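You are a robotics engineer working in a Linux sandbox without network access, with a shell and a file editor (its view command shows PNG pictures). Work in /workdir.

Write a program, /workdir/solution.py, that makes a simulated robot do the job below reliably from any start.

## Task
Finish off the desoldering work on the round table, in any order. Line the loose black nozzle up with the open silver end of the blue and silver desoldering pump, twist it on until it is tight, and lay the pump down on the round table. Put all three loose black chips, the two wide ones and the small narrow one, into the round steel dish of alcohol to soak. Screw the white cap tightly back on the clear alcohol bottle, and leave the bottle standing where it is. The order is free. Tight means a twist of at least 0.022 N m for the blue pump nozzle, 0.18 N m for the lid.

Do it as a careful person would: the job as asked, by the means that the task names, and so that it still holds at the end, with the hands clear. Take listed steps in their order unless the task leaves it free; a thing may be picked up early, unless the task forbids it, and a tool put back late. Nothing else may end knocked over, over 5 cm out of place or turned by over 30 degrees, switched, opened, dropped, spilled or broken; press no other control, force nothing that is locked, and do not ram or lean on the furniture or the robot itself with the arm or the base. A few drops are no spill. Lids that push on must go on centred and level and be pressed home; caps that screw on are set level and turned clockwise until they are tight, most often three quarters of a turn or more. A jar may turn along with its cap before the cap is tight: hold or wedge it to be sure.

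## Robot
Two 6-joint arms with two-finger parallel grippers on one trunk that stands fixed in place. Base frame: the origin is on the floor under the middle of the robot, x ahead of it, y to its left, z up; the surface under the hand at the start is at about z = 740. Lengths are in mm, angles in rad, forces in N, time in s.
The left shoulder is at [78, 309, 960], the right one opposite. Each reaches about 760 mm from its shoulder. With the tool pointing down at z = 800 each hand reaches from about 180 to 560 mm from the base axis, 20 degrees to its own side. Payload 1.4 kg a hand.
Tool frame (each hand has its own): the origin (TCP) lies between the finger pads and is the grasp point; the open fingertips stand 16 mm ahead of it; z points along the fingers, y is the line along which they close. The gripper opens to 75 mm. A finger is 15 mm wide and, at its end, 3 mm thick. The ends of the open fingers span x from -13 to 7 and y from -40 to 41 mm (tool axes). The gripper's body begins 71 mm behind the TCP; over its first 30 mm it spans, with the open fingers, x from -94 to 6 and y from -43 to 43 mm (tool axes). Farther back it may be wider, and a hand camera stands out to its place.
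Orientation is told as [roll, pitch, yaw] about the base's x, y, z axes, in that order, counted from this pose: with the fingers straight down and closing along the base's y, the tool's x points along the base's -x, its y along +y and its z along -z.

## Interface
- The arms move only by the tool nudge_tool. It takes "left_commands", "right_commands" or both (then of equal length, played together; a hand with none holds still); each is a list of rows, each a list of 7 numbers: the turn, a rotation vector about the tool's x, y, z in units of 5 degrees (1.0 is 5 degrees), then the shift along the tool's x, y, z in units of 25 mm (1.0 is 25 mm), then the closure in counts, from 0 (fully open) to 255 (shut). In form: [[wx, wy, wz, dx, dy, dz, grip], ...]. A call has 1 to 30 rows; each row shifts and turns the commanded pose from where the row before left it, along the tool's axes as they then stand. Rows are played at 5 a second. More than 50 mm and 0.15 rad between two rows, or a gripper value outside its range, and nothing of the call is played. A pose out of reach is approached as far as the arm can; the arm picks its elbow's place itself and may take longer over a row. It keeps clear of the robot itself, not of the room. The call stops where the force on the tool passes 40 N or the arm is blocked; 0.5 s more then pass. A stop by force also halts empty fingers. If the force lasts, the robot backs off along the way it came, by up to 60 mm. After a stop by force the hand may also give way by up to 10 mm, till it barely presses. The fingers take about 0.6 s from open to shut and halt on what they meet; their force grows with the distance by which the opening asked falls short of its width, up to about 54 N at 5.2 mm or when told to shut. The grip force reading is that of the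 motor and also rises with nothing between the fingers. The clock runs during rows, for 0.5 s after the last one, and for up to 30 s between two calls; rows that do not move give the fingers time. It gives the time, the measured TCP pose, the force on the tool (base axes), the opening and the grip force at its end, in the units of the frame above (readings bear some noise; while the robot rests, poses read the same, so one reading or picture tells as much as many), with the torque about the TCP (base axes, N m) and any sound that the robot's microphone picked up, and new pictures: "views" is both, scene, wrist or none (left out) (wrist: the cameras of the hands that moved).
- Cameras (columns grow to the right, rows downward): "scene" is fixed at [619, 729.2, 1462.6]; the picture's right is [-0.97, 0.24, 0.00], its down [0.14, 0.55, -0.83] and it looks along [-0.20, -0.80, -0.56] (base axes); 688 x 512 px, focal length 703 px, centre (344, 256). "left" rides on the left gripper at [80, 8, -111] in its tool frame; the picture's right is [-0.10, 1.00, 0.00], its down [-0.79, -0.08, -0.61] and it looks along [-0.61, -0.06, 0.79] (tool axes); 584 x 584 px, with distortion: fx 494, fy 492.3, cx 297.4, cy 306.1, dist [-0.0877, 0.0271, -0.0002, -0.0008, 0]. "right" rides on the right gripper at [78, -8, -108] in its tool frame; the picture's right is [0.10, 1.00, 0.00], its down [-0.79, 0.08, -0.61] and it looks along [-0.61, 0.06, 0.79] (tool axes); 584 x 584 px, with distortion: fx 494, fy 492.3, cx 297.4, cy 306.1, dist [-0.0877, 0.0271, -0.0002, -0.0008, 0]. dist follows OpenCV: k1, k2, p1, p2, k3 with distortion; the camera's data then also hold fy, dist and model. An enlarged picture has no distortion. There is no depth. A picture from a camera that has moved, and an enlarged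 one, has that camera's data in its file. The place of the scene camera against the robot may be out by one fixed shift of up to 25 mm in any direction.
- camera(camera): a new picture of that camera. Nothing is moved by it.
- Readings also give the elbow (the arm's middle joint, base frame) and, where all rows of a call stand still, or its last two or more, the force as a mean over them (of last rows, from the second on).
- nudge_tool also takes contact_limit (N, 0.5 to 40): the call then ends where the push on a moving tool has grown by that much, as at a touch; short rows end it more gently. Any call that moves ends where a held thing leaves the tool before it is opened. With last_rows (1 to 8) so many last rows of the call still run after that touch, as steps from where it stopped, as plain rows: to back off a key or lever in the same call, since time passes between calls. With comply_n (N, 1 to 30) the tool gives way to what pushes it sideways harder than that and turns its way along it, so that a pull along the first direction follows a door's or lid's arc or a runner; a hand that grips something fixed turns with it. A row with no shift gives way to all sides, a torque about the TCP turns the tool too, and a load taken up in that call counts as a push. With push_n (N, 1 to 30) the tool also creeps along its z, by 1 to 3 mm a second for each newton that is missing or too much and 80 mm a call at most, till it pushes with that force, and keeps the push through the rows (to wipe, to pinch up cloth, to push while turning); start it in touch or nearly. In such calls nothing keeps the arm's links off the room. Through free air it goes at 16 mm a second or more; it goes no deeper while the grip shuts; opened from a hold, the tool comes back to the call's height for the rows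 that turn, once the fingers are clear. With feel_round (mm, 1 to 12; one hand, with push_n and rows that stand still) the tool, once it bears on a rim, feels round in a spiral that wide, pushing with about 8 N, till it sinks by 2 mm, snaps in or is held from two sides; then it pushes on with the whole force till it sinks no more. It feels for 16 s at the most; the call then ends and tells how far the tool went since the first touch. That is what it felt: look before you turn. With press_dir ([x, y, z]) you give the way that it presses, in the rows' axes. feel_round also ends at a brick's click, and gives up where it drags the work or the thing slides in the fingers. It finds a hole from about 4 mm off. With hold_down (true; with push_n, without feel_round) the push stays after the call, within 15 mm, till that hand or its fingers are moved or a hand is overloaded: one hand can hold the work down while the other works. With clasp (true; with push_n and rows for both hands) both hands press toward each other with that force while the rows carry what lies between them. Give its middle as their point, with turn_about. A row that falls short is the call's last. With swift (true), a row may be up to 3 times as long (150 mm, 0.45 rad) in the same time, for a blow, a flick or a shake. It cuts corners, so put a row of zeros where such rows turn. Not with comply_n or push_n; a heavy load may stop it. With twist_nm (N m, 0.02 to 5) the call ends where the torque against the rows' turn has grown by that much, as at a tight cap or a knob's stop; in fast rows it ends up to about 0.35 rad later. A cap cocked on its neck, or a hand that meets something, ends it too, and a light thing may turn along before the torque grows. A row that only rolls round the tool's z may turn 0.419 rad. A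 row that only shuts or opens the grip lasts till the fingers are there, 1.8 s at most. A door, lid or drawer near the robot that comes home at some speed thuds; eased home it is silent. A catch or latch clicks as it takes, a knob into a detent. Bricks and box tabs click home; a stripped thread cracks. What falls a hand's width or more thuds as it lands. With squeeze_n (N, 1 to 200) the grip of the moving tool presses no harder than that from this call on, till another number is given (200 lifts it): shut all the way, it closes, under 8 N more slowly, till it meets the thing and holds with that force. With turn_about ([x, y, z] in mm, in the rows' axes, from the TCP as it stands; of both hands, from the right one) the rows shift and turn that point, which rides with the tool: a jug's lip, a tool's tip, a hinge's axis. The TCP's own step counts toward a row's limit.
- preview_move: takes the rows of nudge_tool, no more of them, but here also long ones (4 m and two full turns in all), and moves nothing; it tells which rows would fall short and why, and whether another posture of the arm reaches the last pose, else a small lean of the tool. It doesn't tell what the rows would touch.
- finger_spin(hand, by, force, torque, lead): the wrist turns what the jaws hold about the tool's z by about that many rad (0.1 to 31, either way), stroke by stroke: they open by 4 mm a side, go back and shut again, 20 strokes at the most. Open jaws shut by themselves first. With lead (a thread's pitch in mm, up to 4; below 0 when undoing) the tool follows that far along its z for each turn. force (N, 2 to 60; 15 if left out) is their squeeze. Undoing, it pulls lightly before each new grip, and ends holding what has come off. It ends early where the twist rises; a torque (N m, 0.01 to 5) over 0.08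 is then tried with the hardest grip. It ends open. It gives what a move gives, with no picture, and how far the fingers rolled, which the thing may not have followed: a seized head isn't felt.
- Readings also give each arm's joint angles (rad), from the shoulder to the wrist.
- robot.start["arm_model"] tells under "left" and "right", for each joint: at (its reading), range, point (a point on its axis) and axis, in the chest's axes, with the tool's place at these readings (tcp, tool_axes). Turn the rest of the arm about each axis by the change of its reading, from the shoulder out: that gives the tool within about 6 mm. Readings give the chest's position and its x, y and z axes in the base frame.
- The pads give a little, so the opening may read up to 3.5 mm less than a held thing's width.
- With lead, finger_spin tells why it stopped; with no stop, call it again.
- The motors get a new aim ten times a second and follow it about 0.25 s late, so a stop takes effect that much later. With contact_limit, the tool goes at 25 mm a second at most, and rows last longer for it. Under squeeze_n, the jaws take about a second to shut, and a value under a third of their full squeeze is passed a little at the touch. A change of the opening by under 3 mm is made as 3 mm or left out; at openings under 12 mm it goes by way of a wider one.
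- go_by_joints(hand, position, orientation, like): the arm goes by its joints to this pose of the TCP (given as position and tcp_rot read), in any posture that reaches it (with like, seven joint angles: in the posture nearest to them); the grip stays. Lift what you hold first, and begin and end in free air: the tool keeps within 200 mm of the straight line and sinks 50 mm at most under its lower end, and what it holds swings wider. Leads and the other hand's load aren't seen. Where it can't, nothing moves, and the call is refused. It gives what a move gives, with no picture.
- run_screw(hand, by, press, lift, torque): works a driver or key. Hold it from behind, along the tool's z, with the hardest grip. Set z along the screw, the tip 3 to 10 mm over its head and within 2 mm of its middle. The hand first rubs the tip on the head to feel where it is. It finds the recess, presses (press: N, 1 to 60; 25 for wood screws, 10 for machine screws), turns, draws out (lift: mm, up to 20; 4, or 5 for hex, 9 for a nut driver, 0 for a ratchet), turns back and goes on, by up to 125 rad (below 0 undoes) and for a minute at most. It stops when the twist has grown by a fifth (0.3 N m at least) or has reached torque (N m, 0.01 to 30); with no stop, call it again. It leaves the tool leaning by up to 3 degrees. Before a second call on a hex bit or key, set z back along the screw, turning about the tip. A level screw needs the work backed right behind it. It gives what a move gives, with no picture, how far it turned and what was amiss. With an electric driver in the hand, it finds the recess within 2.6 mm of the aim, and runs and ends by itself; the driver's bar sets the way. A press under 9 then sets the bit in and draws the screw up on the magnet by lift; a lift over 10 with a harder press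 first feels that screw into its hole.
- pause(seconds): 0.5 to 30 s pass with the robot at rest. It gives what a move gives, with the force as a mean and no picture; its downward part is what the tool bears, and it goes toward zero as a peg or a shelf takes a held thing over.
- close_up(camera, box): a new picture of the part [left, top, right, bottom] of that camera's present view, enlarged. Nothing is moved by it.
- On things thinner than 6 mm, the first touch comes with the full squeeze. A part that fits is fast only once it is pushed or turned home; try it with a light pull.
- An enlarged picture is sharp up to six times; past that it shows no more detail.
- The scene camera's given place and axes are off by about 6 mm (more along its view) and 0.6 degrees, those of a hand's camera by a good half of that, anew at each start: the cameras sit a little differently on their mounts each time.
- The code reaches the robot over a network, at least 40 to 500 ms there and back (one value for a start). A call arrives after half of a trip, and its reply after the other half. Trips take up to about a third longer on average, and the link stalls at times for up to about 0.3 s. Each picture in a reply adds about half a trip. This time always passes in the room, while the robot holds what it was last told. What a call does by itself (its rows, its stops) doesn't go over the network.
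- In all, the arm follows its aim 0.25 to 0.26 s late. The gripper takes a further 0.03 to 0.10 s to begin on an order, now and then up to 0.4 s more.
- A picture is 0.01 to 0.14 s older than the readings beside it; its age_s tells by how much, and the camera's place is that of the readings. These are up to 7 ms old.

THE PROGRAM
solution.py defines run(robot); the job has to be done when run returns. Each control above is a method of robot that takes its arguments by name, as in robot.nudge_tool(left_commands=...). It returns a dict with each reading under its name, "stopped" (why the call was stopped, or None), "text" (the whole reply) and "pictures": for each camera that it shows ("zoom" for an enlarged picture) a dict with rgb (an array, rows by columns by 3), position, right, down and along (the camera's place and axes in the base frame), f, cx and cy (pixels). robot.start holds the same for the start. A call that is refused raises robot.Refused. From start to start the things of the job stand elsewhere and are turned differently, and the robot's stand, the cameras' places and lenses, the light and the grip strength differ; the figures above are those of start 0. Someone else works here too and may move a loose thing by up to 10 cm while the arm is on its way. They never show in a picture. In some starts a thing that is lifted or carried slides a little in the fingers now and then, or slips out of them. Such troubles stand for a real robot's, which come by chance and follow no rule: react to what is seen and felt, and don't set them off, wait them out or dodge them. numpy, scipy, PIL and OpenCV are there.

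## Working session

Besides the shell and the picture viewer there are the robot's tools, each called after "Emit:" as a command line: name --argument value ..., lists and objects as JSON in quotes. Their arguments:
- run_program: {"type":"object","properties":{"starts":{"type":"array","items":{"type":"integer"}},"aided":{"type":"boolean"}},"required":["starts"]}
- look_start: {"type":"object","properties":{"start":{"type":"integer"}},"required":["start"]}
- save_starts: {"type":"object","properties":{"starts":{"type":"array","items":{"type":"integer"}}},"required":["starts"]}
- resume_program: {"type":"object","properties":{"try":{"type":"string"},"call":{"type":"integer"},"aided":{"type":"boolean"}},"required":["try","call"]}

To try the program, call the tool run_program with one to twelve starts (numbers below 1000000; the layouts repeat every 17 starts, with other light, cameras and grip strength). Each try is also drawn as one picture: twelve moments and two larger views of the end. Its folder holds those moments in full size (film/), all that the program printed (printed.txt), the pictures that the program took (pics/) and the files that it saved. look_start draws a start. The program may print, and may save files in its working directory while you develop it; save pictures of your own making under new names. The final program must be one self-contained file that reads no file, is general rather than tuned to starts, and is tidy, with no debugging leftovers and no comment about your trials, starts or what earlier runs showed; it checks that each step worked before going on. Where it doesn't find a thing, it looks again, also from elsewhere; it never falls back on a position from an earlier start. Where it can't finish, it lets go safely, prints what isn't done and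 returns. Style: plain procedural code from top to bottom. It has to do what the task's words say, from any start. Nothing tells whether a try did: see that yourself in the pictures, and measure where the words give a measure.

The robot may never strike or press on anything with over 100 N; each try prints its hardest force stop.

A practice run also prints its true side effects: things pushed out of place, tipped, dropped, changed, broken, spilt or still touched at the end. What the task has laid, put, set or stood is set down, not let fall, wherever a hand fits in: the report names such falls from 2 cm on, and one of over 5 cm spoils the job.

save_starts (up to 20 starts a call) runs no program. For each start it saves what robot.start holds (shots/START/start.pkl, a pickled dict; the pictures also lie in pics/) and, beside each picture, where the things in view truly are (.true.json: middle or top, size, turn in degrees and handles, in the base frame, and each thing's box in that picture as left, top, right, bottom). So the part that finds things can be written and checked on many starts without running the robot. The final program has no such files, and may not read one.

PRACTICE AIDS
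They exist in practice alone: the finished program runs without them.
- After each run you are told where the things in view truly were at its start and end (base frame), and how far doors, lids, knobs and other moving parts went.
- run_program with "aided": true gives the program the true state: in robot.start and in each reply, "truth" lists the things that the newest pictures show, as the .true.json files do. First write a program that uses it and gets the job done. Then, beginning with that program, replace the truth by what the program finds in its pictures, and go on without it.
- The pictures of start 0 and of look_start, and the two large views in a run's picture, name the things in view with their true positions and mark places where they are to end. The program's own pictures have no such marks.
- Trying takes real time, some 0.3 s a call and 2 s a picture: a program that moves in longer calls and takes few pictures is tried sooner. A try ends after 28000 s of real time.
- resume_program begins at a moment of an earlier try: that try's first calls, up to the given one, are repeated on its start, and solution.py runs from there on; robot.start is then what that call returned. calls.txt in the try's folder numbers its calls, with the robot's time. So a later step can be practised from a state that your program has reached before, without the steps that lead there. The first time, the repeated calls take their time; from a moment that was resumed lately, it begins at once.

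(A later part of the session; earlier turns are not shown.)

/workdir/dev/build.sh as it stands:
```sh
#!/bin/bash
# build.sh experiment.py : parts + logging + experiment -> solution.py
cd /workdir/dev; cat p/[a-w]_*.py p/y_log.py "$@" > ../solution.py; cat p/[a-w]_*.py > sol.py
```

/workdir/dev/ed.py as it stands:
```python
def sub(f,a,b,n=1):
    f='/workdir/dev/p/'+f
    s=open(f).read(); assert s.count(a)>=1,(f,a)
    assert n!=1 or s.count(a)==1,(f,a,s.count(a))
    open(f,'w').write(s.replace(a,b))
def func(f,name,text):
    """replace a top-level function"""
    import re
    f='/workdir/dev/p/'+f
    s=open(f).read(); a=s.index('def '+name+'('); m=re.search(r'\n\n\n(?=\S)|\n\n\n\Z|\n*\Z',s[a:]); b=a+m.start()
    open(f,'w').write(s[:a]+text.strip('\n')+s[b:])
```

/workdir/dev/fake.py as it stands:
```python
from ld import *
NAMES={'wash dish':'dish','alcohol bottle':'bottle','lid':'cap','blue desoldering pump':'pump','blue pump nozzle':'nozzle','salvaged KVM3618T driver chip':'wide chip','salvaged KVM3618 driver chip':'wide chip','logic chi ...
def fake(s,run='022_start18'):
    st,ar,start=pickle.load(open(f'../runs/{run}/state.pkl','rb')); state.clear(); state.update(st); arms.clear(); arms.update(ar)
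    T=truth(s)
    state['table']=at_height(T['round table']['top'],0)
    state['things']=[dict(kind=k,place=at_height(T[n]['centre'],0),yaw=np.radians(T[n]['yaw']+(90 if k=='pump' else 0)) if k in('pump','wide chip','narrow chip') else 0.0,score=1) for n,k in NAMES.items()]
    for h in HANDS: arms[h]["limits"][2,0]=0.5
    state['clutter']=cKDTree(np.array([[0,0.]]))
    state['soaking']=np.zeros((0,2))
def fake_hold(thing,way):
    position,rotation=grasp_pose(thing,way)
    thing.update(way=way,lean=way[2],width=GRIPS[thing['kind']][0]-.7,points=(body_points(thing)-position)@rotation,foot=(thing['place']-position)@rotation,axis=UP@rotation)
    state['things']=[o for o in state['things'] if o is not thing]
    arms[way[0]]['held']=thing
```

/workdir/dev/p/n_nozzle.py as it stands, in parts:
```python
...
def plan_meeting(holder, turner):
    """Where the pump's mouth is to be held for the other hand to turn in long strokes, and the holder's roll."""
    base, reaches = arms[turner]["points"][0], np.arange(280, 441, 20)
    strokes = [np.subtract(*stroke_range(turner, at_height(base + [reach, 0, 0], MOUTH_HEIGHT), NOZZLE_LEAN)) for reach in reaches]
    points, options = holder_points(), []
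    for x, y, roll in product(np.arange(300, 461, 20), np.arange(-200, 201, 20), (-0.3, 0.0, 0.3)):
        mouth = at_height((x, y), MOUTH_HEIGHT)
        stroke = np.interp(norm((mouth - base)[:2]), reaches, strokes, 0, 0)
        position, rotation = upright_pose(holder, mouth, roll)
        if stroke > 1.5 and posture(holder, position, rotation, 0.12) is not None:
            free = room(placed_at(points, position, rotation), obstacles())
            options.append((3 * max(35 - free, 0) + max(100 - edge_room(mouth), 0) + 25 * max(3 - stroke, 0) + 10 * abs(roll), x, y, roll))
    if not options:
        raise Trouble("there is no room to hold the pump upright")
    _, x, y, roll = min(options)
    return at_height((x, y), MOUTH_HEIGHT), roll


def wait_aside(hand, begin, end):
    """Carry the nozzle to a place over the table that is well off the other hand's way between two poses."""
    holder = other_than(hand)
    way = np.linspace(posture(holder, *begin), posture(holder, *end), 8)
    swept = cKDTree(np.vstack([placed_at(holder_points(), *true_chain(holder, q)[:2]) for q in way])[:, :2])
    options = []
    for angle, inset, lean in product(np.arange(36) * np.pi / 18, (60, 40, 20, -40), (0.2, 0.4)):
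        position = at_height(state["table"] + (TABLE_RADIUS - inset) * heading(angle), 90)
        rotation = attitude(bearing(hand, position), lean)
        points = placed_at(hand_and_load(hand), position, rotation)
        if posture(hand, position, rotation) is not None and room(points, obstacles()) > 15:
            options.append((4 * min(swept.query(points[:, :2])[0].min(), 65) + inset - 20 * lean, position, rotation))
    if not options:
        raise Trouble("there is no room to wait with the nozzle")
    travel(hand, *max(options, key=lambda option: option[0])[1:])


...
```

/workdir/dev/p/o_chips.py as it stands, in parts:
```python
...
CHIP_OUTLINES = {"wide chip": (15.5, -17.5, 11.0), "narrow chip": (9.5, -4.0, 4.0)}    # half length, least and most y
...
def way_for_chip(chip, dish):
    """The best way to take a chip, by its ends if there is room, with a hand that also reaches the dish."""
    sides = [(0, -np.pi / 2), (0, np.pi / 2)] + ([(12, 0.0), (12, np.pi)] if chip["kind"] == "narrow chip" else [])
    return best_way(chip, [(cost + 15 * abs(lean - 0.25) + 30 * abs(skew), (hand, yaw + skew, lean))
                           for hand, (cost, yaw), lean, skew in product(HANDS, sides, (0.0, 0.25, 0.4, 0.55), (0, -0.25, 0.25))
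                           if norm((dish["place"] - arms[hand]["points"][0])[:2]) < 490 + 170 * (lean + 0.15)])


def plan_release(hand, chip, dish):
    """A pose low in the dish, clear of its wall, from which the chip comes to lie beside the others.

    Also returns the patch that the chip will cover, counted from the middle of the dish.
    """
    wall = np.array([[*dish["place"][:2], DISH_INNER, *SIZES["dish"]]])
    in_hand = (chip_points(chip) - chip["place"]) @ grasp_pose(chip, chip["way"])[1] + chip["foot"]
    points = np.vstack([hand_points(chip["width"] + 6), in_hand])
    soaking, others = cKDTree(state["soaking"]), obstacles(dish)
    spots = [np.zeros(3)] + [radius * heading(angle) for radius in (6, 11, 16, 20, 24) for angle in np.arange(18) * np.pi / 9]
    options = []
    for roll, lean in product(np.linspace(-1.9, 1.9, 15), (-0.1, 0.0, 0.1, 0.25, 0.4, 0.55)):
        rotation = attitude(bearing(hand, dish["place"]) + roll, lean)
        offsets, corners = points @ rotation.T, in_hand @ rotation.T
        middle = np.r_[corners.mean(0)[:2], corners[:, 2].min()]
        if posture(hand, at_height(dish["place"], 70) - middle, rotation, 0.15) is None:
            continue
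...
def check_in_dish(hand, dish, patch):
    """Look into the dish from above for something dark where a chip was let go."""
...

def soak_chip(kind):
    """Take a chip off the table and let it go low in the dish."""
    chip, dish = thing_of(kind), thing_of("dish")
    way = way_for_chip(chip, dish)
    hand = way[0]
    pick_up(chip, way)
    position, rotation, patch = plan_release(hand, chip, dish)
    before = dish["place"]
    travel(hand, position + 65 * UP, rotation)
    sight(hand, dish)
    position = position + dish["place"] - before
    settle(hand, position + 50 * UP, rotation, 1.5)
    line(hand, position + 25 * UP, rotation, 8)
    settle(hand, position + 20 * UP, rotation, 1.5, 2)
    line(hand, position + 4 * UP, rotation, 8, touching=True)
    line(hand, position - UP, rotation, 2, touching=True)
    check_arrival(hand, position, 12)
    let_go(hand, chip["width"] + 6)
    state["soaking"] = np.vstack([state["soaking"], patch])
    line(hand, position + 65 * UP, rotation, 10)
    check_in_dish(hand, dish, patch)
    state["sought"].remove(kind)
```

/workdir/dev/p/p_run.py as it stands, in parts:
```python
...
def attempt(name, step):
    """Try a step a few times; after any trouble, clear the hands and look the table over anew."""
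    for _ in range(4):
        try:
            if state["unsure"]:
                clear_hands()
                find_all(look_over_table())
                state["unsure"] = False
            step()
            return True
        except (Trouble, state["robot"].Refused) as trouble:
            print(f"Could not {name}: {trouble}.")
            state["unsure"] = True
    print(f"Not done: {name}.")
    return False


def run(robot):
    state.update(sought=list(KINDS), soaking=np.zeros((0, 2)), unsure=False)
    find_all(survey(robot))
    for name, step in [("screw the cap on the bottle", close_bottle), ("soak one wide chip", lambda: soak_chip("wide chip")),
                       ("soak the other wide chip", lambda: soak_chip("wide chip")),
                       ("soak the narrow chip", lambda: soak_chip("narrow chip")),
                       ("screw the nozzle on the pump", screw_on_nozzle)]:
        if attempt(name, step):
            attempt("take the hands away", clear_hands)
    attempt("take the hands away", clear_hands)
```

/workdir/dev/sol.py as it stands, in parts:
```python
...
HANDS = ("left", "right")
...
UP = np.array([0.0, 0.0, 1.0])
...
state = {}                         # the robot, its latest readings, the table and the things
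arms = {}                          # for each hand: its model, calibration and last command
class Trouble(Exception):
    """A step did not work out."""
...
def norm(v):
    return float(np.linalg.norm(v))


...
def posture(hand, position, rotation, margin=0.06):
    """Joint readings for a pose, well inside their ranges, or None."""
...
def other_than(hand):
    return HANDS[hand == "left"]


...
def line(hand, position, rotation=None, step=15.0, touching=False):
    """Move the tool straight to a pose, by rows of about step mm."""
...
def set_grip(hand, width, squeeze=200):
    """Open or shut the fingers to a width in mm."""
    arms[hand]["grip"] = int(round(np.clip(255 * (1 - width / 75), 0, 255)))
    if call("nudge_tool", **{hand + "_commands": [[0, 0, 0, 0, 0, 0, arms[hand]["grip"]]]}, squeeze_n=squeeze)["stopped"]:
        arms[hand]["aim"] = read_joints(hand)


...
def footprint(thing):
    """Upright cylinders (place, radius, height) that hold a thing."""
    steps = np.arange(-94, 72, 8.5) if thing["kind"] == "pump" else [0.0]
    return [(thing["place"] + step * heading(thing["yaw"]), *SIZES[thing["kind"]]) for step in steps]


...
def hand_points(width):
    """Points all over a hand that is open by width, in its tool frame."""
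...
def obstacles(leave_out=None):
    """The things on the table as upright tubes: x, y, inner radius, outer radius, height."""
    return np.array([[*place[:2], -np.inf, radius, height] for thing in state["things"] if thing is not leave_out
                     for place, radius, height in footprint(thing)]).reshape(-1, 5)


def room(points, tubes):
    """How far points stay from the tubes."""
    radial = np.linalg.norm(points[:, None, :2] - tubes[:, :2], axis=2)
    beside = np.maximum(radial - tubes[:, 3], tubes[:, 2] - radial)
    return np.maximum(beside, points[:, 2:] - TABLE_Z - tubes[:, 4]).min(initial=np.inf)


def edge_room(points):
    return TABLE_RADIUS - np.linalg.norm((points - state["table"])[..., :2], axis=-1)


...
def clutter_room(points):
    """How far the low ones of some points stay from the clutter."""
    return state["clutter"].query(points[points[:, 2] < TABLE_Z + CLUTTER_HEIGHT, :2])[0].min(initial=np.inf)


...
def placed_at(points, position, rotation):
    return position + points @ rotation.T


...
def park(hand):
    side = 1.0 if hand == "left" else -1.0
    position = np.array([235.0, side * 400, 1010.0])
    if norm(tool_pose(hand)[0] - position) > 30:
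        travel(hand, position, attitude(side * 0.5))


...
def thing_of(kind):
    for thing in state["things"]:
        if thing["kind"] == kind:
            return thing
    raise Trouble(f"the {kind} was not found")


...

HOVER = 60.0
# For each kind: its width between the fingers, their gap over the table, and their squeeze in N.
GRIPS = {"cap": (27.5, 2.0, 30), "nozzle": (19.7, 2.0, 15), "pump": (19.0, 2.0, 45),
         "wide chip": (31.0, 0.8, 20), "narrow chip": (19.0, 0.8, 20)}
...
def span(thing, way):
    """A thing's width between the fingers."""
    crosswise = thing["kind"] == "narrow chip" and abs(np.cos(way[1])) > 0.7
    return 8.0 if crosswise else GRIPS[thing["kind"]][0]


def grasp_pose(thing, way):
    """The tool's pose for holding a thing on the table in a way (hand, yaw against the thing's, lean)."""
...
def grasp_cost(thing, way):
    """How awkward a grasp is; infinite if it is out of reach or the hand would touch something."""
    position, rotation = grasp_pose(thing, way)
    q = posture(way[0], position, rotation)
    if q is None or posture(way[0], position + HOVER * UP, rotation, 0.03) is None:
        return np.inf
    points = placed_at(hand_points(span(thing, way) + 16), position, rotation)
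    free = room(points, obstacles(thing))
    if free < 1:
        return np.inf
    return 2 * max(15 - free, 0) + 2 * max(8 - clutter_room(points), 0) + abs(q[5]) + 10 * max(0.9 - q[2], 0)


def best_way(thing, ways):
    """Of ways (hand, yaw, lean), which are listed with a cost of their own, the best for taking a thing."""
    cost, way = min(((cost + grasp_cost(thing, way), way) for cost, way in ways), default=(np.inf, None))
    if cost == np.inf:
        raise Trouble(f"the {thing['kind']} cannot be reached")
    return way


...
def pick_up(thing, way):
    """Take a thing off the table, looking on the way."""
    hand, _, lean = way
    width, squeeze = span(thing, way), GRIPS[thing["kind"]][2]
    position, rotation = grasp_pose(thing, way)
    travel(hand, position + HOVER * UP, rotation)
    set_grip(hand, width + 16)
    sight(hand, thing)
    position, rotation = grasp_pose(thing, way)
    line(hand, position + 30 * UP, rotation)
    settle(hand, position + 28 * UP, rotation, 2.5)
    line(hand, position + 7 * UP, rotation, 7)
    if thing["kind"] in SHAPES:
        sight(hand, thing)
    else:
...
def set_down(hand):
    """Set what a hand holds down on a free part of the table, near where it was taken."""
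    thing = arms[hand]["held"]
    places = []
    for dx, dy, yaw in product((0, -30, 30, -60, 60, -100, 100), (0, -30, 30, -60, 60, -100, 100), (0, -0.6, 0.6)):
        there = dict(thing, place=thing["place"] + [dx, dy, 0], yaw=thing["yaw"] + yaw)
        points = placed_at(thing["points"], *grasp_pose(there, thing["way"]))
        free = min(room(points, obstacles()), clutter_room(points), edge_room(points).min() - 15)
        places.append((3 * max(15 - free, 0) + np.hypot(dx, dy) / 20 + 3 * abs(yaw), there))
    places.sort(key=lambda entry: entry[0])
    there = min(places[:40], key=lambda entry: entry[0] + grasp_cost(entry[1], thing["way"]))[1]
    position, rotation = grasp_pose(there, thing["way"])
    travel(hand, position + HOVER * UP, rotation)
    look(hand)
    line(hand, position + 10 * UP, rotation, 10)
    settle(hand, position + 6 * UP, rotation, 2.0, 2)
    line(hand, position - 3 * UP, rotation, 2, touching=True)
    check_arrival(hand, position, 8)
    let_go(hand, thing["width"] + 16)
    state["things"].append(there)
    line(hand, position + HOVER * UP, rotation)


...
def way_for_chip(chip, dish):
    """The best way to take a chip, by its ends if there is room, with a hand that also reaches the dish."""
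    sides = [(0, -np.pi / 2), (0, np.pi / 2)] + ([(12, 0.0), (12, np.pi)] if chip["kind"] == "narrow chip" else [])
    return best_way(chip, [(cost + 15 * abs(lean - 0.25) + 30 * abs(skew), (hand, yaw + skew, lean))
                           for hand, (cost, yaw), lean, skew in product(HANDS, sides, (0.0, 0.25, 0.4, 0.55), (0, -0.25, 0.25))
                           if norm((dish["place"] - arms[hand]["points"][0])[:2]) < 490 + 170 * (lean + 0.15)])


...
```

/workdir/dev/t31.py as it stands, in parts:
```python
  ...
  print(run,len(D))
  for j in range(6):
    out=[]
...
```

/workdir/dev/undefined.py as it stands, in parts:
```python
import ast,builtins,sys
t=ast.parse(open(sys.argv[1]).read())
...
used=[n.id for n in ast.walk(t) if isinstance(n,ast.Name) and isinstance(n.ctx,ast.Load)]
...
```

```bash
cd /workdir/dev; python3 - <<'E'
from ed import *
sub('n_nozzle.py','3 * max(35 - free, 0) + max(100 - edge_room(mouth), 0) + 25 * max','3 * max(28 - free, 0) + max(100 - edge_room(mouth), 0) + 15 * max')
sub('n_nozzle.py','[0].min(), 65)','[0].min(), 58)')
sub('o_chips.py','''    """Take a chip off the table and let it go low in the dish."""
    chip, dish''','''    """Take a chip off the table and let it go low in the dish."""
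    if state["hidden"] == kind and sum(thing["kind"] == kind for thing in state["things"]) < state["sought"].count(kind):
        state["sought"].remove(kind)
        return
    chip, dish''')
E
./build.sh; python3 t45.py
```

```text
0 [ 380. -100.  946.] -0.3 stroke [-2.67] wait [ 453.73 -244.55  830.  ] edge 60 mouth edge 120 free 30 [56. 45. 44.]
1 [ 420. -120.  946.] 0.3 stroke [-2.13] wait [ 604.72 -219.61  830.  ] edge 60 mouth edge 94 free 27 [59. 50. 48.]
2 [ 400. -160.  946.] -0.3 stroke [-2.67] wait [ 616.5  -210.44  830.  ] edge 40 mouth edge 97 free 27 [59. 54. 52.]
3 [ 380. -100.  946.] 0.3 stroke [-2.67] wait [ 568.72 -184.61  830.  ] edge 60 mouth edge 81 free 27 [61. 52. 49.]
4 [ 380. -100.  946.] -0.3 stroke [-2.67] wait [ 453.73 -244.55  830.  ] edge 60 mouth edge 120 free 26 [56. 45. 44.]
5 [ 380. -100.  946.] 0.3 stroke [-2.67] wait [ 530. -188.  830.] edge 60 mouth edge 81 free 27 [54. 47. 45.]
6 [ 380. -100.  946.] 0.3 stroke [-2.67] wait [ 568.72 -183.61  830.  ] edge 60 mouth edge 81 free 27 [60. 51. 49.]
7 [ 420. -120.  946.] 0.3 stroke [-2.13] wait [ 604.72 -219.61  830.  ] edge 60 mouth edge 94 free 27 [59. 50. 48.]
8 [ 440. -160.  946.] 0.3 stroke [-1.87] wait [ 601. -278.  830.] edge 40 mouth edge 79 free 27 [53. 44. 50.]
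9 [ 440. -120.  946.] -0.3 stroke [-1.6] wait [ 613.11 -192.35  830.  ] edge 40 mouth edge 103 free 27 [53. 47. 45.]
10 [ 420. -100.  946.] 0.0 stroke [-1.87] wait [ 601. -187.  830.] edge 60 mouth edge 57 free 27 [56. 47. 46.]
11 [ 420. -120.  946.] 0.3 stroke [-2.13] wait [ 604.72 -219.61  830.  ] edge 60 mouth edge 94 free 27 [59. 50. 48.]
12 [ 380. -100.  946.] -0.3 stroke [-2.67] wait [ 453.73 -244.55  830.  ] edge 60 mouth edge 120 free 30 [56. 45. 44.]
13 [400. -80. 946.] 0.3 stroke [-1.87] wait [ 604.72 -148.61  830.  ] edge 60 mouth edge 59 free 39 [63. 54. 52.]
14 [ 400. -160.  946.] -0.3 stroke [-2.67] wait [ 616.5  -210.44  830.  ] edge 40 mouth edge 97 free 27 [59. 54. 52.]
15 [ 440. -160.  946.] 0.3 stroke [-1.87] wait [ 601. -278.  830.] edge 40 mouth edge 79 free 27 [53. 44. 50.]
16 [ 440. -160.  946.] 0.3 stroke [-1.87] wait [ 601. -278.  830.] edge 40 mouth edge 79 free 27 [55. 45. 51.]
```

```bash
cd /workdir/dev; python3 - <<'E'
from ed import *
sub('o_chips.py','''def soak_chip(kind):
    """Take a chip off the table and let it go low in the dish."""
    if state["hidden"] == kind and sum(thing["kind"] == kind for thing in state["things"]) < state["sought"].count(kind):
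        state["sought"].remove(kind)
        return
    chip, dish = thing_of(kind), thing_of("dish")
    way = way_for_chip(chip, dish)
    hand = way[0]
''','''def soak_chip(chip, dish):
    """Take a chip off the table and let it go low in the dish."""
    way = way_for_chip(chip, dish)
    hand = way[0]
    park(other_than(hand))
''')
sub('o_chips.py','''    state["soaking"] = np.vstack([state["soaking"], patch])
    line(hand, position + 65 * UP, rotation, 10)
    check_in_dish(hand, dish, patch)
    state["sought"].remove(kind)
''','''    state["soaking"].append(patch)
    line(hand, position + 65 * UP, rotation, 10)
    check_in_dish(hand, dish, patch)
    state["sought"].remove(chip["kind"])


def soak_chips():
    """Put the chips into the dish.  One that was let go there unseen is in it if it is not on the table either."""
    for chip in [thing for thing in state["things"] if thing["kind"] in CHIP_OUTLINES]:
        soak_chip(chip, thing_of("dish"))
    if len(state["soaking"]) < 3:
        raise Trouble("a chip was not found")
''')
sub('o_chips.py','cKDTree(state["soaking"]), obstacles','cKDTree(np.reshape(state["soaking"], (-1, 2))), obstacles')
sub('p_run.py','soaking=np.zeros((0, 2))','soaking=[]')
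sub('p_run.py','''    for name, step in [("screw the cap on the bottle", close_bottle), ("soak one wide chip", lambda: soak_chip("wide chip")),
                       ("soak the other wide chip", lambda: soak_chip("wide chip")),
                       ("soak the narrow chip", lambda: soak_chip("narrow chip")),
                       ("screw the nozzle on the pump", screw_on_nozzle)]:
''','''    for name, step in [("screw the cap on the bottle", close_bottle), ("screw the nozzle on the pump", screw_on_nozzle),
                       ("put the chips into the dish", soak_chips)]:
''')
sub('p_run.py','range(4)','range(6)')
E
./build.sh; sed -i "s/state\['soaking'\]=np.zeros((0,2))/state['soaking']=[]/" fake.py; cat > t51.py <<'E'
from fake import *
for s in range(17):
    fake(s); o=[]
    state['things']=[t for t in state['things'] if t['kind']!='cap']
    dish=thing_of('dish')
    for drop in (0,1):
        if drop: state['things']=[t for t in state['things'] if t['kind']!='nozzle']
        for chip in [t for t in state['things'] if 'chip' in t['kind']]:
            way=way_for_chip(chip,dish); P=placed_at(hand_points(span(chip,way)+16),*grasp_pose(chip,way))
            fr=[(room(P,np.array([[*p[:2],-np.inf,r,h] for p,r,h in footprint(t)])),t['kind']) for t in state['things'] if t is not chip]
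            o.append(f"y{way[1]:5.2f} {min(fr)[0]:3.0f} {min(fr)[1][:4]} |")
        o.append('##')
    print(s,*o)
E
python3 t51.py
```

```text
0 y 1.57  24 dish | y 1.57  55 dish | y-1.57   7 pump | ## y 1.57  24 dish | y 1.57  55 dish | y-1.57   7 pump | ##
1 y-1.57   7 dish | y-1.57  27 narr | y 1.57  17 wide | ## y-1.57   7 dish | y-1.57  27 narr | y 1.57  17 wide | ##
2 y-1.57  18 dish | y 1.57  30 dish | y 1.57  16 pump | ## y-1.57  18 dish | y 1.57  30 dish | y 1.57  16 pump | ##
3 y 1.57  25 narr | y 1.57  33 narr | y-1.57  10 wide | ## y 1.57  25 narr | y 1.57  33 narr | y-1.57  10 wide | ##
4 y-1.32  13 dish | y 1.57  18 dish | y 1.57  16 dish | ## y-1.32  13 dish | y 1.57  18 dish | y 1.57  16 dish | ##
5 y 1.57  16 wide | y-1.57   8 wide | y-1.57  13 wide | ## y 1.57  16 wide | y-1.57   8 wide | y-1.57  13 wide | ##
6 y 1.57  18 dish | y 1.57  34 wide | y 1.57  17 nozz | ## y 1.57  18 dish | y 1.57  34 wide | y 1.57  26 dish | ##
7 y-1.82  13 dish | y 1.57  36 dish | y-1.57  14 wide | ## y-1.82  13 dish | y 1.57  36 dish | y 1.57  15 wide | ##
8 y 1.57  17 dish | y-1.57  40 wide | y 1.57  13 dish | ## y 1.57  17 dish | y-1.57  40 wide | y 1.57  13 dish | ##
9 y-1.57  15 nozz | y 1.57  18 nozz | y 1.82  11 dish | ## y 1.57  19 narr | y 1.57  20 wide | y 1.82  11 dish | ##
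10 y-1.57  19 dish | y 1.57  24 dish | y-1.32   1 dish | ## y-1.57  19 dish | y 1.57  24 dish | y-1.32   1 dish | ##
11 y 1.57  13 nozz | y 1.57  21 dish | y 1.32   3 pump | ## y 1.57  16 pump | y-1.57  23 dish | y 1.32   3 pump | ##
12 y 1.57   8 wide | y 1.32  13 wide | y-1.57  17 dish | ## y 1.57   8 wide | y 1.32  13 wide | y-1.57  17 dish | ##
13 y 1.57  16 dish | y-1.82  12 narr | y 1.57   7 dish | ## y 1.57  16 dish | y-1.82  12 narr | y 1.57   7 dish | ##
14 y-1.57  27 dish | y-1.57  17 dish | y-1.57  30 pump | ## y-1.57  27 dish | y-1.57  17 dish | y-1.57  30 pump | ##
15 y-1.57  15 narr | y 1.57  49 dish | y-1.57  12 dish | ## y-1.57  15 narr | y 1.57  49 dish | y-1.57  12 dish | ##
16 y 1.82   7 dish | y 1.57  44 dish | y 1.57  12 dish | ## y 1.82   7 dish | y 1.57  44 dish | y 1.57  12 dish | ##
```

```bash
cd /workdir/dev; cat > t52.py <<'E'
from fake import *
for s in (10,11):
    fake(s); chip=thing_of('narrow chip'); dish=thing_of('dish')
    print(s,[(t['kind'],t['place'][:2],round(t['yaw'],2)) for t in state['things']])
    state['things']=[t for t in state['things'] if t['kind'] not in('cap','nozzle','wide chip')]
    for hand in HANDS:
        print(hand,norm((dish["place"] - arms[hand]["points"][0])[:2]))
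        for yaw in (-np.pi/2,np.pi/2,0,np.pi):
            o=[]
            for lean in (-.5,-.25,0,.25,.4,.55,.7):
                b=[]
                for skew in (0,-.25,.25):
                    way=(hand,yaw+skew,lean); p,R=grasp_pose(chip,way)
                    b.append('  -' if posture(hand,p,R) is None else f"{room(placed_at(hand_points(span(chip,way)+16),p,R),obstacles(chip)):3.0f}")
                o.append(''.join(b))
            print(f'{yaw:5.2f}',' |'.join(o))
E
python3 t52.py
```

```text
10 [('dish', array([542., -50.]), 0.0), ('bottle', array([464., 187.]), 0.0), ('cap', array([361., 106.]), 0.0), ('pump', array([454.,  56.]), np.float64(0.66)), ('nozzle', array([403., -49.]), 0.0), ('wide chip', array([ 459., -117.]), np.float64(1.64)), ('wide chip', array([ 511., -172.]), np.float64(0.16)), ('narrow chip', array([476., -22.]), np.float64(0.37))]
left 595.7519702023653
-1.57   -  -  - |  -  -  - |  -  -  - | -7 -7 -7 | -4 -4 -3 | -1 -2  1 |  2  1  7
 1.57   -  -  - |  -  -  - |  -  -  - |  -  -  - |  -  -  - |  -  -  - |  -  -  -
 0.00   -  -  - |  -  -  - |  -  -  - | -7 -6 -4 | -3 -2 -2 |  0  3  0 |  6  9  4
 3.14   6  -  9 | 11  -  7 |  -  -  0 |  -  -  - |  -  -  - |  -  -  - |  -  -  -
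right 543.065751083605
-1.57 -25-16-28 |-20-14-20 |-15-11-15 | -7  - -7 | -4  - -3 |  -  -  1 |  -  -  7
 1.57   -  - -1 |  -  - 10 |  2 -3 10 | -4 -7  1 | -8 -9 -4 |-11-11 -8 |-14-13-12
 0.00   -  -  - |  -  -  - |  -  -  - | -7 -6 -4 | -3 -2 -2 |  0  3  0 |  6  9  4
 3.14   -  -  - |  -  -  - |  -  -  - |  -  -  - |  -  -  - |  -  -  - |  -  -  -
11 [('dish', array([504., -76.]), 0.0), ('bottle', array([385., 107.]), 0.0), ('cap', array([325.,  71.]), 0.0), ('pump', array([419.,  21.]), np.float64(0.66)), ('nozzle', array([368., -85.]), 0.0), ('wide chip', array([419., -53.]), np.float64(0.87)), ('wide chip', array([ 401., -125.]), np.float64(-2.76)), ('narrow chip', array([334., -51.]), np.float64(-0.23))]
left 581.8941570423268
-1.57   -  -  - |  2  6  - |  3  7 -1 |  0  2 -3 |-11-12 -4 |-21-21 -5 |-17-25 -7
 1.57   --22  - |  - -4  - |  - -0  - |  -  -  - |  -  -  - |  -  -  - |  -  -  -
 0.00   -  -  - |  -  - -9 | -9 -9 -9 |-10-10 -9 | -9-10 -9 | -9 -9 -9 | -9 -9 -8
 3.14   -  - -9 |  -  -  - |  -  -  - |  -  -  - |  -  -  - |  -  -  - |  -  -  -
right 497.39401886231
-1.57   -  -  - |  -  -  - |  -  -  - |  -  -  - |  -  -  - |  -  -  - |  -  -  -
 1.57   -  --16 | -8 -4 -9 | -5 -0 -8 | -2  3 -6 | -0  4 -5 |  0  4 -4 |  1  6 -3
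 0.00 -10 -9 -9 | -9 -9 -9 | -9 -9 -9 |-10-10 -9 | -9-10 -9 | -9 -9 -9 | -9 -9 -8
 3.14 -10 -8  - |-10 -8  - |  - -8  - |  - -8  - |  -  -  - |  -  -  - |  -  -  -
```

```bash
cd /workdir/dev; python3 - <<'E'
from ed import *
sub('k_pick.py','HOVER = 60.0\n','HOVER = 60.0\nPLAY = 13.0                        # the fingers come down this much wider than the thing\n')
sub('k_pick.py','hand_points(span(thing, way) + 16)','hand_points(span(thing, way) + PLAY)')
sub('k_pick.py','set_grip(hand, width + 16)','set_grip(hand, width + PLAY)')
sub('k_pick.py','thing["width"] + 16)','thing["width"] + PLAY)')
sub('k_pick.py','''    return 2 * max(15 - free, 0) + 2 * max(8 - clutter_room(points), 0) + abs(q[5])''','''    return 0.25 * max(16 - free, 0) ** 2 + 2 * max(8 - clutter_room(points), 0) + abs(q[5])''')
sub('o_chips.py','''    return best_way(chip, [(cost + 15 * abs(lean - 0.25) + 30 * abs(skew), (hand, yaw + skew, lean))
                           for hand, (cost, yaw), lean, skew in product(HANDS, sides, (0.0, 0.25, 0.4, 0.55), (0, -0.25, 0.25))
''','''    leans = (-0.2, 0.0, 0.25, 0.4, 0.55, 0.7)
    return best_way(chip, [(cost + 15 * abs(lean - 0.25) + 30 * abs(skew), (hand, yaw + skew, lean))
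                           for hand, (cost, yaw), lean, skew in product(HANDS, sides, leans, (0, -0.25, 0.25))
''')
E
./build.sh; sed -i 's/span(chip,way)+16/span(chip,way)+PLAY/; s/for drop in (0,1)/for drop in (1,)/; s/y{way\[1\]:5.2f}/{way[0][0]} y{way[1]:5.2f} l{way[2]:5.2f}/' t51.py; python3 t51.py; python3 undefined.py sol.py
```

```text
0 r y 1.57 l 0.25  24 dish | r y 1.57 l 0.25  57 dish | r y-1.57 l 0.55   7 pump | ##
1 r y-1.57 l 0.70  11 dish | r y-1.57 l 0.25  27 narr | r y 1.57 l 0.25  18 wide | ##
2 r y-1.57 l 0.25  18 dish | r y 1.57 l 0.25  31 dish | r y 1.57 l 0.00  16 pump | ##
3 l y 1.57 l 0.25  24 narr | r y 1.57 l 0.25  34 narr | r y-1.57 l 0.25  11 wide | ##
4 r y-1.57 l 0.70  15 dish | r y 1.57 l 0.25  20 dish | r y 1.57 l 0.00  16 dish | ##
5 r y 1.57 l 0.25  16 wide | r y-1.57 l 0.25   9 wide | r y-1.57 l 0.25  14 wide | ##
6 r y 1.57 l 0.25  18 dish | r y 1.57 l 0.25  34 wide | r y 1.57 l 0.25  26 dish | ##
7 r y-1.57 l 0.70  14 dish | r y 1.57 l 0.25  36 dish | r y-1.57 l 0.25  15 wide | ##
8 r y 1.57 l 0.25  17 dish | r y-1.57 l 0.25  40 wide | r y 1.57 l 0.55  13 dish | ##
9 r y 1.57 l 0.25  20 narr | r y 1.57 l 0.25  21 wide | r y 1.82 l 0.00  11 dish | ##
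10 r y-1.57 l 0.40  19 dish | r y 1.57 l 0.25  24 dish | l y-1.32 l 0.70   8 dish | ##
11 r y 1.57 l 0.25  16 pump | r y-1.57 l 0.25  23 dish | r y 1.32 l 0.70   4 pump | ##
12 r y 1.57 l 0.25   9 wide | r y 1.32 l 0.25  14 wide | r y-1.57 l 0.25  17 dish | ##
13 l y 1.57 l 0.55  16 dish | r y-1.82 l 0.40  12 narr | r y 1.82 l 0.70  10 wide | ##
14 r y-1.57 l 0.25  29 dish | r y-1.57 l 0.25  17 dish | r y-1.57 l 0.25  30 pump | ##
15 r y-1.57 l 0.40  17 narr | r y 1.57 l 0.25  49 dish | r y-1.57 l 0.55  12 wide | ##
16 r y 1.82 l 0.55   7 dish | r y 1.57 l 0.25  44 dish | r y 1.57 l 0.70  19 dish | ##
undefined set()
unused set()
```

Emit:
run_program --starts '[35,38,41,28,33,34]' --aided true

```text
start 35: the program ran to its end; ended at 791 s after 402 calls; force stops 0; side effects: none; picture: runs/025_start35/film.png
truly, at the start (base frame, mm): alcohol bottle middle [423.0, 144.0, 806.0], turned -93.0 degrees; salvaged KVM3618T driver chip middle [436.0, -72.0, 742.0], turned 137.0 degrees; wash dish middle [523.0, -94.0, 763.0], turned 147.0 degrees; salvaged KVM3618 driver chip middle [546.0, -265.0, 742.0], turned 69.0 degrees; logic chip middle [513.0, -216.0, 743.0], turned -60.0 degrees; blue desoldering pump middle [419.0, 21.0, 750.0], turned -52.0 degrees; round table top [566.0, 0.0, 740.0], turned -45.0 degrees; blue pump nozzle middle [368.0, -85.0, 753.0], turned -45.0 degrees; blue pump release button middle [430.0, 30.0, 761.0], slid to -0.0 (shut 0.0, open 2.0); lid middle [325.0, 71.0, 748.0], turned -45.0 degrees; blue pump plunger middle [469.0, 60.0, 753.0], slid to -0.0 (shut 0.0, open 26.0)
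truly, at the end (base frame, mm): alcohol bottle middle [424.0, 140.0, 806.0], turned -91.0 degrees; wash dish middle [523.0, -94.0, 763.0], turned 147.0 degrees; logic chip middle [517.0, -92.0, 751.0], turned 18.0 degrees; blue desoldering pump middle [421.0, 22.0, 750.0], turned -52.0 degrees; round table top [566.0, 0.0, 740.0], turned -45.0 degrees; lid middle [424.0, 140.0, 868.0], turned 42.0 degrees
truly, parts that move: blue pump release button slides from 0 (shut) to 2 (open) mm: -0 at the start, -0 to -0 on the way, -0 at the end; blue pump plunger slides from 0 (shut) to 26 (open) mm: -0 at the start, -0 to -0 on the way, -0 at the end; green pump plunger slides from 0 (shut) to 26 (open) mm: -0 at the start, -0 to -0 on the way, -0 at the end
Could not put the chips into the dish: the fingers missed the wide chip.
Could not put the chips into the dish: the chip is not seen in the dish.
Could not put the chips into the dish: the chip is not seen in the dish.

start 38: the program ran to its end; ended at 609 s after 332 calls; force stops 0; side effects: none; picture: runs/025_start38/film.png
truly, at the start (base frame, mm): alcohol bottle middle [402.0, 99.0, 806.0], turned 107.0 degrees; salvaged KVM3618T driver chip middle [404.0, -201.0, 742.0], turned 105.0 degrees; wash dish middle [462.0, -148.0, 763.0], turned 52.0 degrees; salvaged KVM3618 driver chip middle [492.0, -262.0, 742.0], turned -46.0 degrees; logic chip middle [431.0, -86.0, 743.0], turned 40.0 degrees; blue desoldering pump middle [384.0, -14.0, 750.0], turned -52.0 degrees; round table top [530.0, -35.0, 740.0], turned -45.0 degrees; blue pump nozzle middle [332.0, -120.0, 753.0], turned -45.0 degrees; blue pump release button middle [395.0, -6.0, 761.0], slid to -0.0 (shut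 0.0, open 2.0); lid middle [290.0, 35.0, 748.0], turned -45.0 degrees; blue pump plunger middle [434.0, 24.0, 753.0], slid to -0.0 (shut 0.0, open 26.0); blue soldering iron middle [624.0, -232.0, 755.0], turned -97.0 degrees; white pocket screwdriver middle [650.0, -110.0, 746.0], turned 174.0 degrees
truly, at the end (base frame, mm): alcohol bottle middle [401.0, 97.0, 806.0], turned 107.0 degrees; salvaged KVM3618T driver chip middle [450.0, -131.0, 746.0], turned 30.0 degrees; wash dish middle [462.0, -148.0, 763.0], turned 52.0 degrees; logic chip middle [439.0, -157.0, 747.0], turned -72.0 degrees; blue desoldering pump middle [384.0, -12.0, 750.0], turned -51.0 degrees; round table top [530.0, -35.0, 740.0], turned -45.0 degrees; lid middle [401.0, 97.0, 868.0], turned 41.0 degrees; blue pump nozzle middle [313.0, -68.0, 750.0], turned 128.0 degrees
truly, parts that move: blue pump release button slides from 0 (shut) to 2 (open) mm: -0 at the start, -0 to -0 on the way, -0 at the end; blue pump plunger slides from 0 (shut) to 26 (open) mm: -0 at the start, -0 to -0 on the way, -0 at the end; green pump plunger slides from 0 (shut) to 26 (open) mm: -0 at the start, -0 to -0 on the way, -0 at the end

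start 41: the program ran to its end; ended at 679 s after 484 calls; force stops 0; side effects: none; picture: runs/025_start41/film.png
truly, at the start (base frame, mm): alcohol bottle middle [490.0, 129.0, 806.0], turned 3.0 degrees; salvaged KVM3618T driver chip middle [451.0, -67.0, 742.0], turned 90.0 degrees; wash dish middle [520.0, -107.0, 763.0], turned -140.0 degrees; salvaged KVM3618 driver chip middle [507.0, -225.0, 742.0], turned -158.0 degrees; logic chip middle [413.0, -110.0, 743.0], turned 36.0 degrees; blue desoldering pump middle [419.0, 21.0, 750.0], turned -52.0 degrees; round table top [566.0, 0.0, 740.0], turned -45.0 degrees; blue pump nozzle middle [368.0, -85.0, 753.0], turned -45.0 degrees; blue pump release button middle [430.0, 30.0, 761.0], slid to -0.0 (shut 0.0, open 2.0); lid middle [325.0, 71.0, 748.0], turned -45.0 degrees; blue pump plunger middle [469.0, 60.0, 753.0], slid to -0.0 (shut 0.0, open 26.0); blue soldering iron middle [659.0, -197.0, 755.0], turned -97.0 degrees; white pocket screwdriver middle [686.0, -75.0, 746.0], turned 174.0 degrees
truly, at the end (base frame, mm): alcohol bottle middle [490.0, 129.0, 806.0], turned 1.0 degrees; wash dish middle [520.0, -107.0, 763.0], turned -140.0 degrees; logic chip middle [514.0, -114.0, 749.0], turned 23.0 degrees; blue desoldering pump middle [418.0, 23.0, 750.0], turned -55.0 degrees; round table top [566.0, 0.0, 740.0], turned -45.0 degrees; lid middle [490.0, 129.0, 868.0], turned 27.0 degrees
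truly, parts that move: blue pump release button slides from 0 (shut) to 2 (open) mm: -0 at the start, -0 to -0 on the way, -0 at the end; blue pump plunger slides from 0 (shut) to 26 (open) mm: -0 at the start, -0 to -0 on the way, -0 at the end
Could not put the chips into the dish: the chip is not seen in the dish.
Could not put the chips into the dish: the chip is not seen in the dish.

start 28: the program ran to its end; ended at 645 s after 390 calls; force stops 0; side effects: none; picture: runs/025_start28/film.png
truly, at the start (base frame, mm): alcohol bottle middle [385.0, 107.0, 806.0], turned -52.0 degrees; salvaged KVM3618T driver chip middle [419.0, -53.0, 742.0], turned 50.0 degrees; wash dish middle [504.0, -75.0, 763.0], turned -157.0 degrees; salvaged KVM3618 driver chip middle [401.0, -125.0, 742.0], turned -158.0 degrees; logic chip middle [334.0, -51.0, 743.0], turned -13.0 degrees; blue desoldering pump middle [419.0, 21.0, 750.0], turned -52.0 degrees; round table top [566.0, 0.0, 740.0], turned -45.0 degrees; lid middle [325.0, 71.0, 748.0], turned -45.0 degrees; blue pump nozzle middle [368.0, -85.0, 753.0], turned -45.0 degrees; blue pump release button middle [430.0, 30.0, 761.0], slid to -0.0 (shut 0.0, open 2.0); blue pump plunger middle [469.0, 60.0, 753.0], slid to -0.0 (shut 0.0, open 26.0)
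truly, at the end (base frame, mm): alcohol bottle middle [383.0, 103.0, 806.0], turned -59.0 degrees; wash dish middle [504.0, -75.0, 763.0], turned -157.0 degrees; salvaged KVM3618 driver chip middle [502.0, -54.0, 746.0], turned 8.0 degrees; logic chip middle [494.0, -80.0, 748.0], turned -143.0 degrees; blue desoldering pump middle [481.0, 121.0, 750.0], turned -19.0 degrees; round table top [566.0, 0.0, 740.0], turned -45.0 degrees; lid middle [383.0, 103.0, 868.0], turned 128.0 degrees; blue pump plunger middle [501.0, 182.0, 753.0], slid to -0.0 (shut 0.0, open 26.0); blue pump release button middle [484.0, 136.0, 760.0], slid to -0.0 (shut 0.0, open 2.0)
truly, parts that move: blue pump release button slides from 0 (shut) to 2 (open) mm: -0 at the start, -0 to -0 on the way, -0 at the end; blue pump plunger slides from 0 (shut) to 26 (open) mm: -0 at the start, -0 to -0 on the way, -0 at the end; green pump plunger slides from 0 (shut) to 26 (open) mm: -0 at the start, -0 to -0 on the way, -0 at the end
Could not screw the cap on the bottle: the cap is not where it was.
Could not put the chips into the dish: the chip is not seen in the dish.

start 33: the program ran to its end; ended at 894 s after 481 calls; force stops 0; side effects: none; picture: runs/025_start33/film.png
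truly, at the start (base frame, mm): alcohol bottle middle [486.0, 133.0, 806.0], turned 60.0 degrees; salvaged KVM3618T driver chip middle [589.0, -141.0, 742.0], turned -146.0 degrees; wash dish middle [513.0, -82.0, 763.0], turned 52.0 degrees; salvaged KVM3618 driver chip middle [538.0, -263.0, 742.0], turned -148.0 degrees; logic chip middle [467.0, -138.0, 743.0], turned -42.0 degrees; blue desoldering pump middle [454.0, -14.0, 750.0], turned -52.0 degrees; round table top [601.0, -35.0, 740.0], turned -45.0 degrees; blue pump nozzle middle [403.0, -120.0, 753.0], turned -45.0 degrees; blue pump release button middle [466.0, -6.0, 761.0], slid to -0.0 (shut 0.0, open 2.0); lid middle [361.0, 35.0, 748.0], turned -45.0 degrees; blue pump plunger middle [505.0, 24.0, 753.0], slid to -0.0 (shut 0.0, open 26.0); blue soldering iron middle [694.0, -232.0, 755.0], turned -97.0 degrees
truly, at the end (base frame, mm): alcohol bottle middle [487.0, 131.0, 806.0], turned 61.0 degrees; wash dish middle [513.0, -82.0, 763.0], turned 52.0 degrees; salvaged KVM3618 driver chip middle [504.0, -67.0, 748.0], turned -158.0 degrees; logic chip middle [467.0, -138.0, 743.0], turned -42.0 degrees; blue desoldering pump middle [458.0, -20.0, 750.0], turned -65.0 degrees; round table top [601.0, -35.0, 740.0], turned -45.0 degrees; lid middle [487.0, 131.0, 868.0], turned 32.0 degrees
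truly, parts that move: blue pump release button slides from 0 (shut) to 2 (open) mm: -0 at the start, -0 to -0 on the way, -0 at the end; blue pump plunger slides from 0 (shut) to 26 (open) mm: -0 at the start, -0 to -0 on the way, -0 at the end; green pump plunger slides from 0 (shut) to 26 (open) mm: -0 at the start, -0 to -0 on the way, -0 at the end
Could not put the chips into the dish: the chip is not seen in the dish.
Could not put the chips into the dish: the wide chip cannot be reached.
Could not put the chips into the dish: the wide chip cannot be reached.
Could not put the chips into the dish: the wide chip cannot be reached.
Could not put the chips into the dish: the wide chip cannot be reached.
Could not put the chips into the dish: the wide chip cannot be reached.
Not done: put the chips into the dish.

start 34: the program ran to its end; ended at 665 s after 419 calls; force stops 0; side effects: none; picture: runs/025_start34/film.png
truly, at the start (base frame, mm): alcohol bottle middle [421.0, 126.0, 806.0], turned 173.0 degrees; salvaged KVM3618T driver chip middle [370.0, -169.0, 742.0], turned -114.0 degrees; wash dish middle [484.0, -107.0, 763.0], turned 86.0 degrees; salvaged KVM3618 driver chip middle [461.0, -256.0, 742.0], turned -111.0 degrees; logic chip middle [423.0, -49.0, 743.0], turned 89.0 degrees; blue desoldering pump middle [384.0, -14.0, 750.0], turned -52.0 degrees; round table top [530.0, -35.0, 740.0], turned -45.0 degrees; blue pump nozzle middle [332.0, -120.0, 753.0], turned -45.0 degrees; lid middle [290.0, 35.0, 748.0], turned -45.0 degrees; blue pump release button middle [395.0, -5.0, 761.0], slid to -0.0 (shut 0.0, open 2.0); blue pump plunger middle [434.0, 24.0, 753.0], slid to -0.0 (shut 0.0, open 26.0); newspaper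 middle [621.0, 65.0, 744.0], its own corners [[462.0, 41.0, 740.0], [489.0, 11.0, 740.0], [687.0, 192.0, 740.0], [661.0, 221.0, 740.0]], 57% lying open; blue soldering iron middle [624.0, -232.0, 755.0], turned -97.0 degrees; white pocket screwdriver middle [650.0, -110.0, 746.0], turned 174.0 degrees
truly, at the end (base frame, mm): alcohol bottle middle [418.0, 123.0, 806.0], turned 172.0 degrees; wash dish middle [484.0, -107.0, 763.0], turned 86.0 degrees; salvaged KVM3618 driver chip middle [494.0, -118.0, 749.0], turned 31.0 degrees; logic chip middle [496.0, -104.0, 754.0], turned 58.0 degrees; blue desoldering pump middle [383.0, -11.0, 750.0], turned -53.0 degrees; round table top [530.0, -35.0, 740.0], turned -45.0 degrees; lid middle [418.0, 122.0, 868.0], turned 34.0 degrees; blue pump nozzle middle [312.0, -65.0, 750.0], turned -53.0 degrees
truly, parts that move: blue pump release button slides from 0 (shut) to 2 (open) mm: -0 at the start, -0 to -0 on the way, -0 at the end; blue pump plunger slides from 0 (shut) to 26 (open) mm: -0 at the start, -0 to -0 on the way, -0 at the end; green pump plunger slides from 0 (shut) to 26 (open) mm: -0 at the start, -0 to -0 on the way, -0 at the end
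Could not put the chips into the dish: the chip is not seen in the dish.
Could not put the chips into the dish: the chip is not seen in the dish.
```

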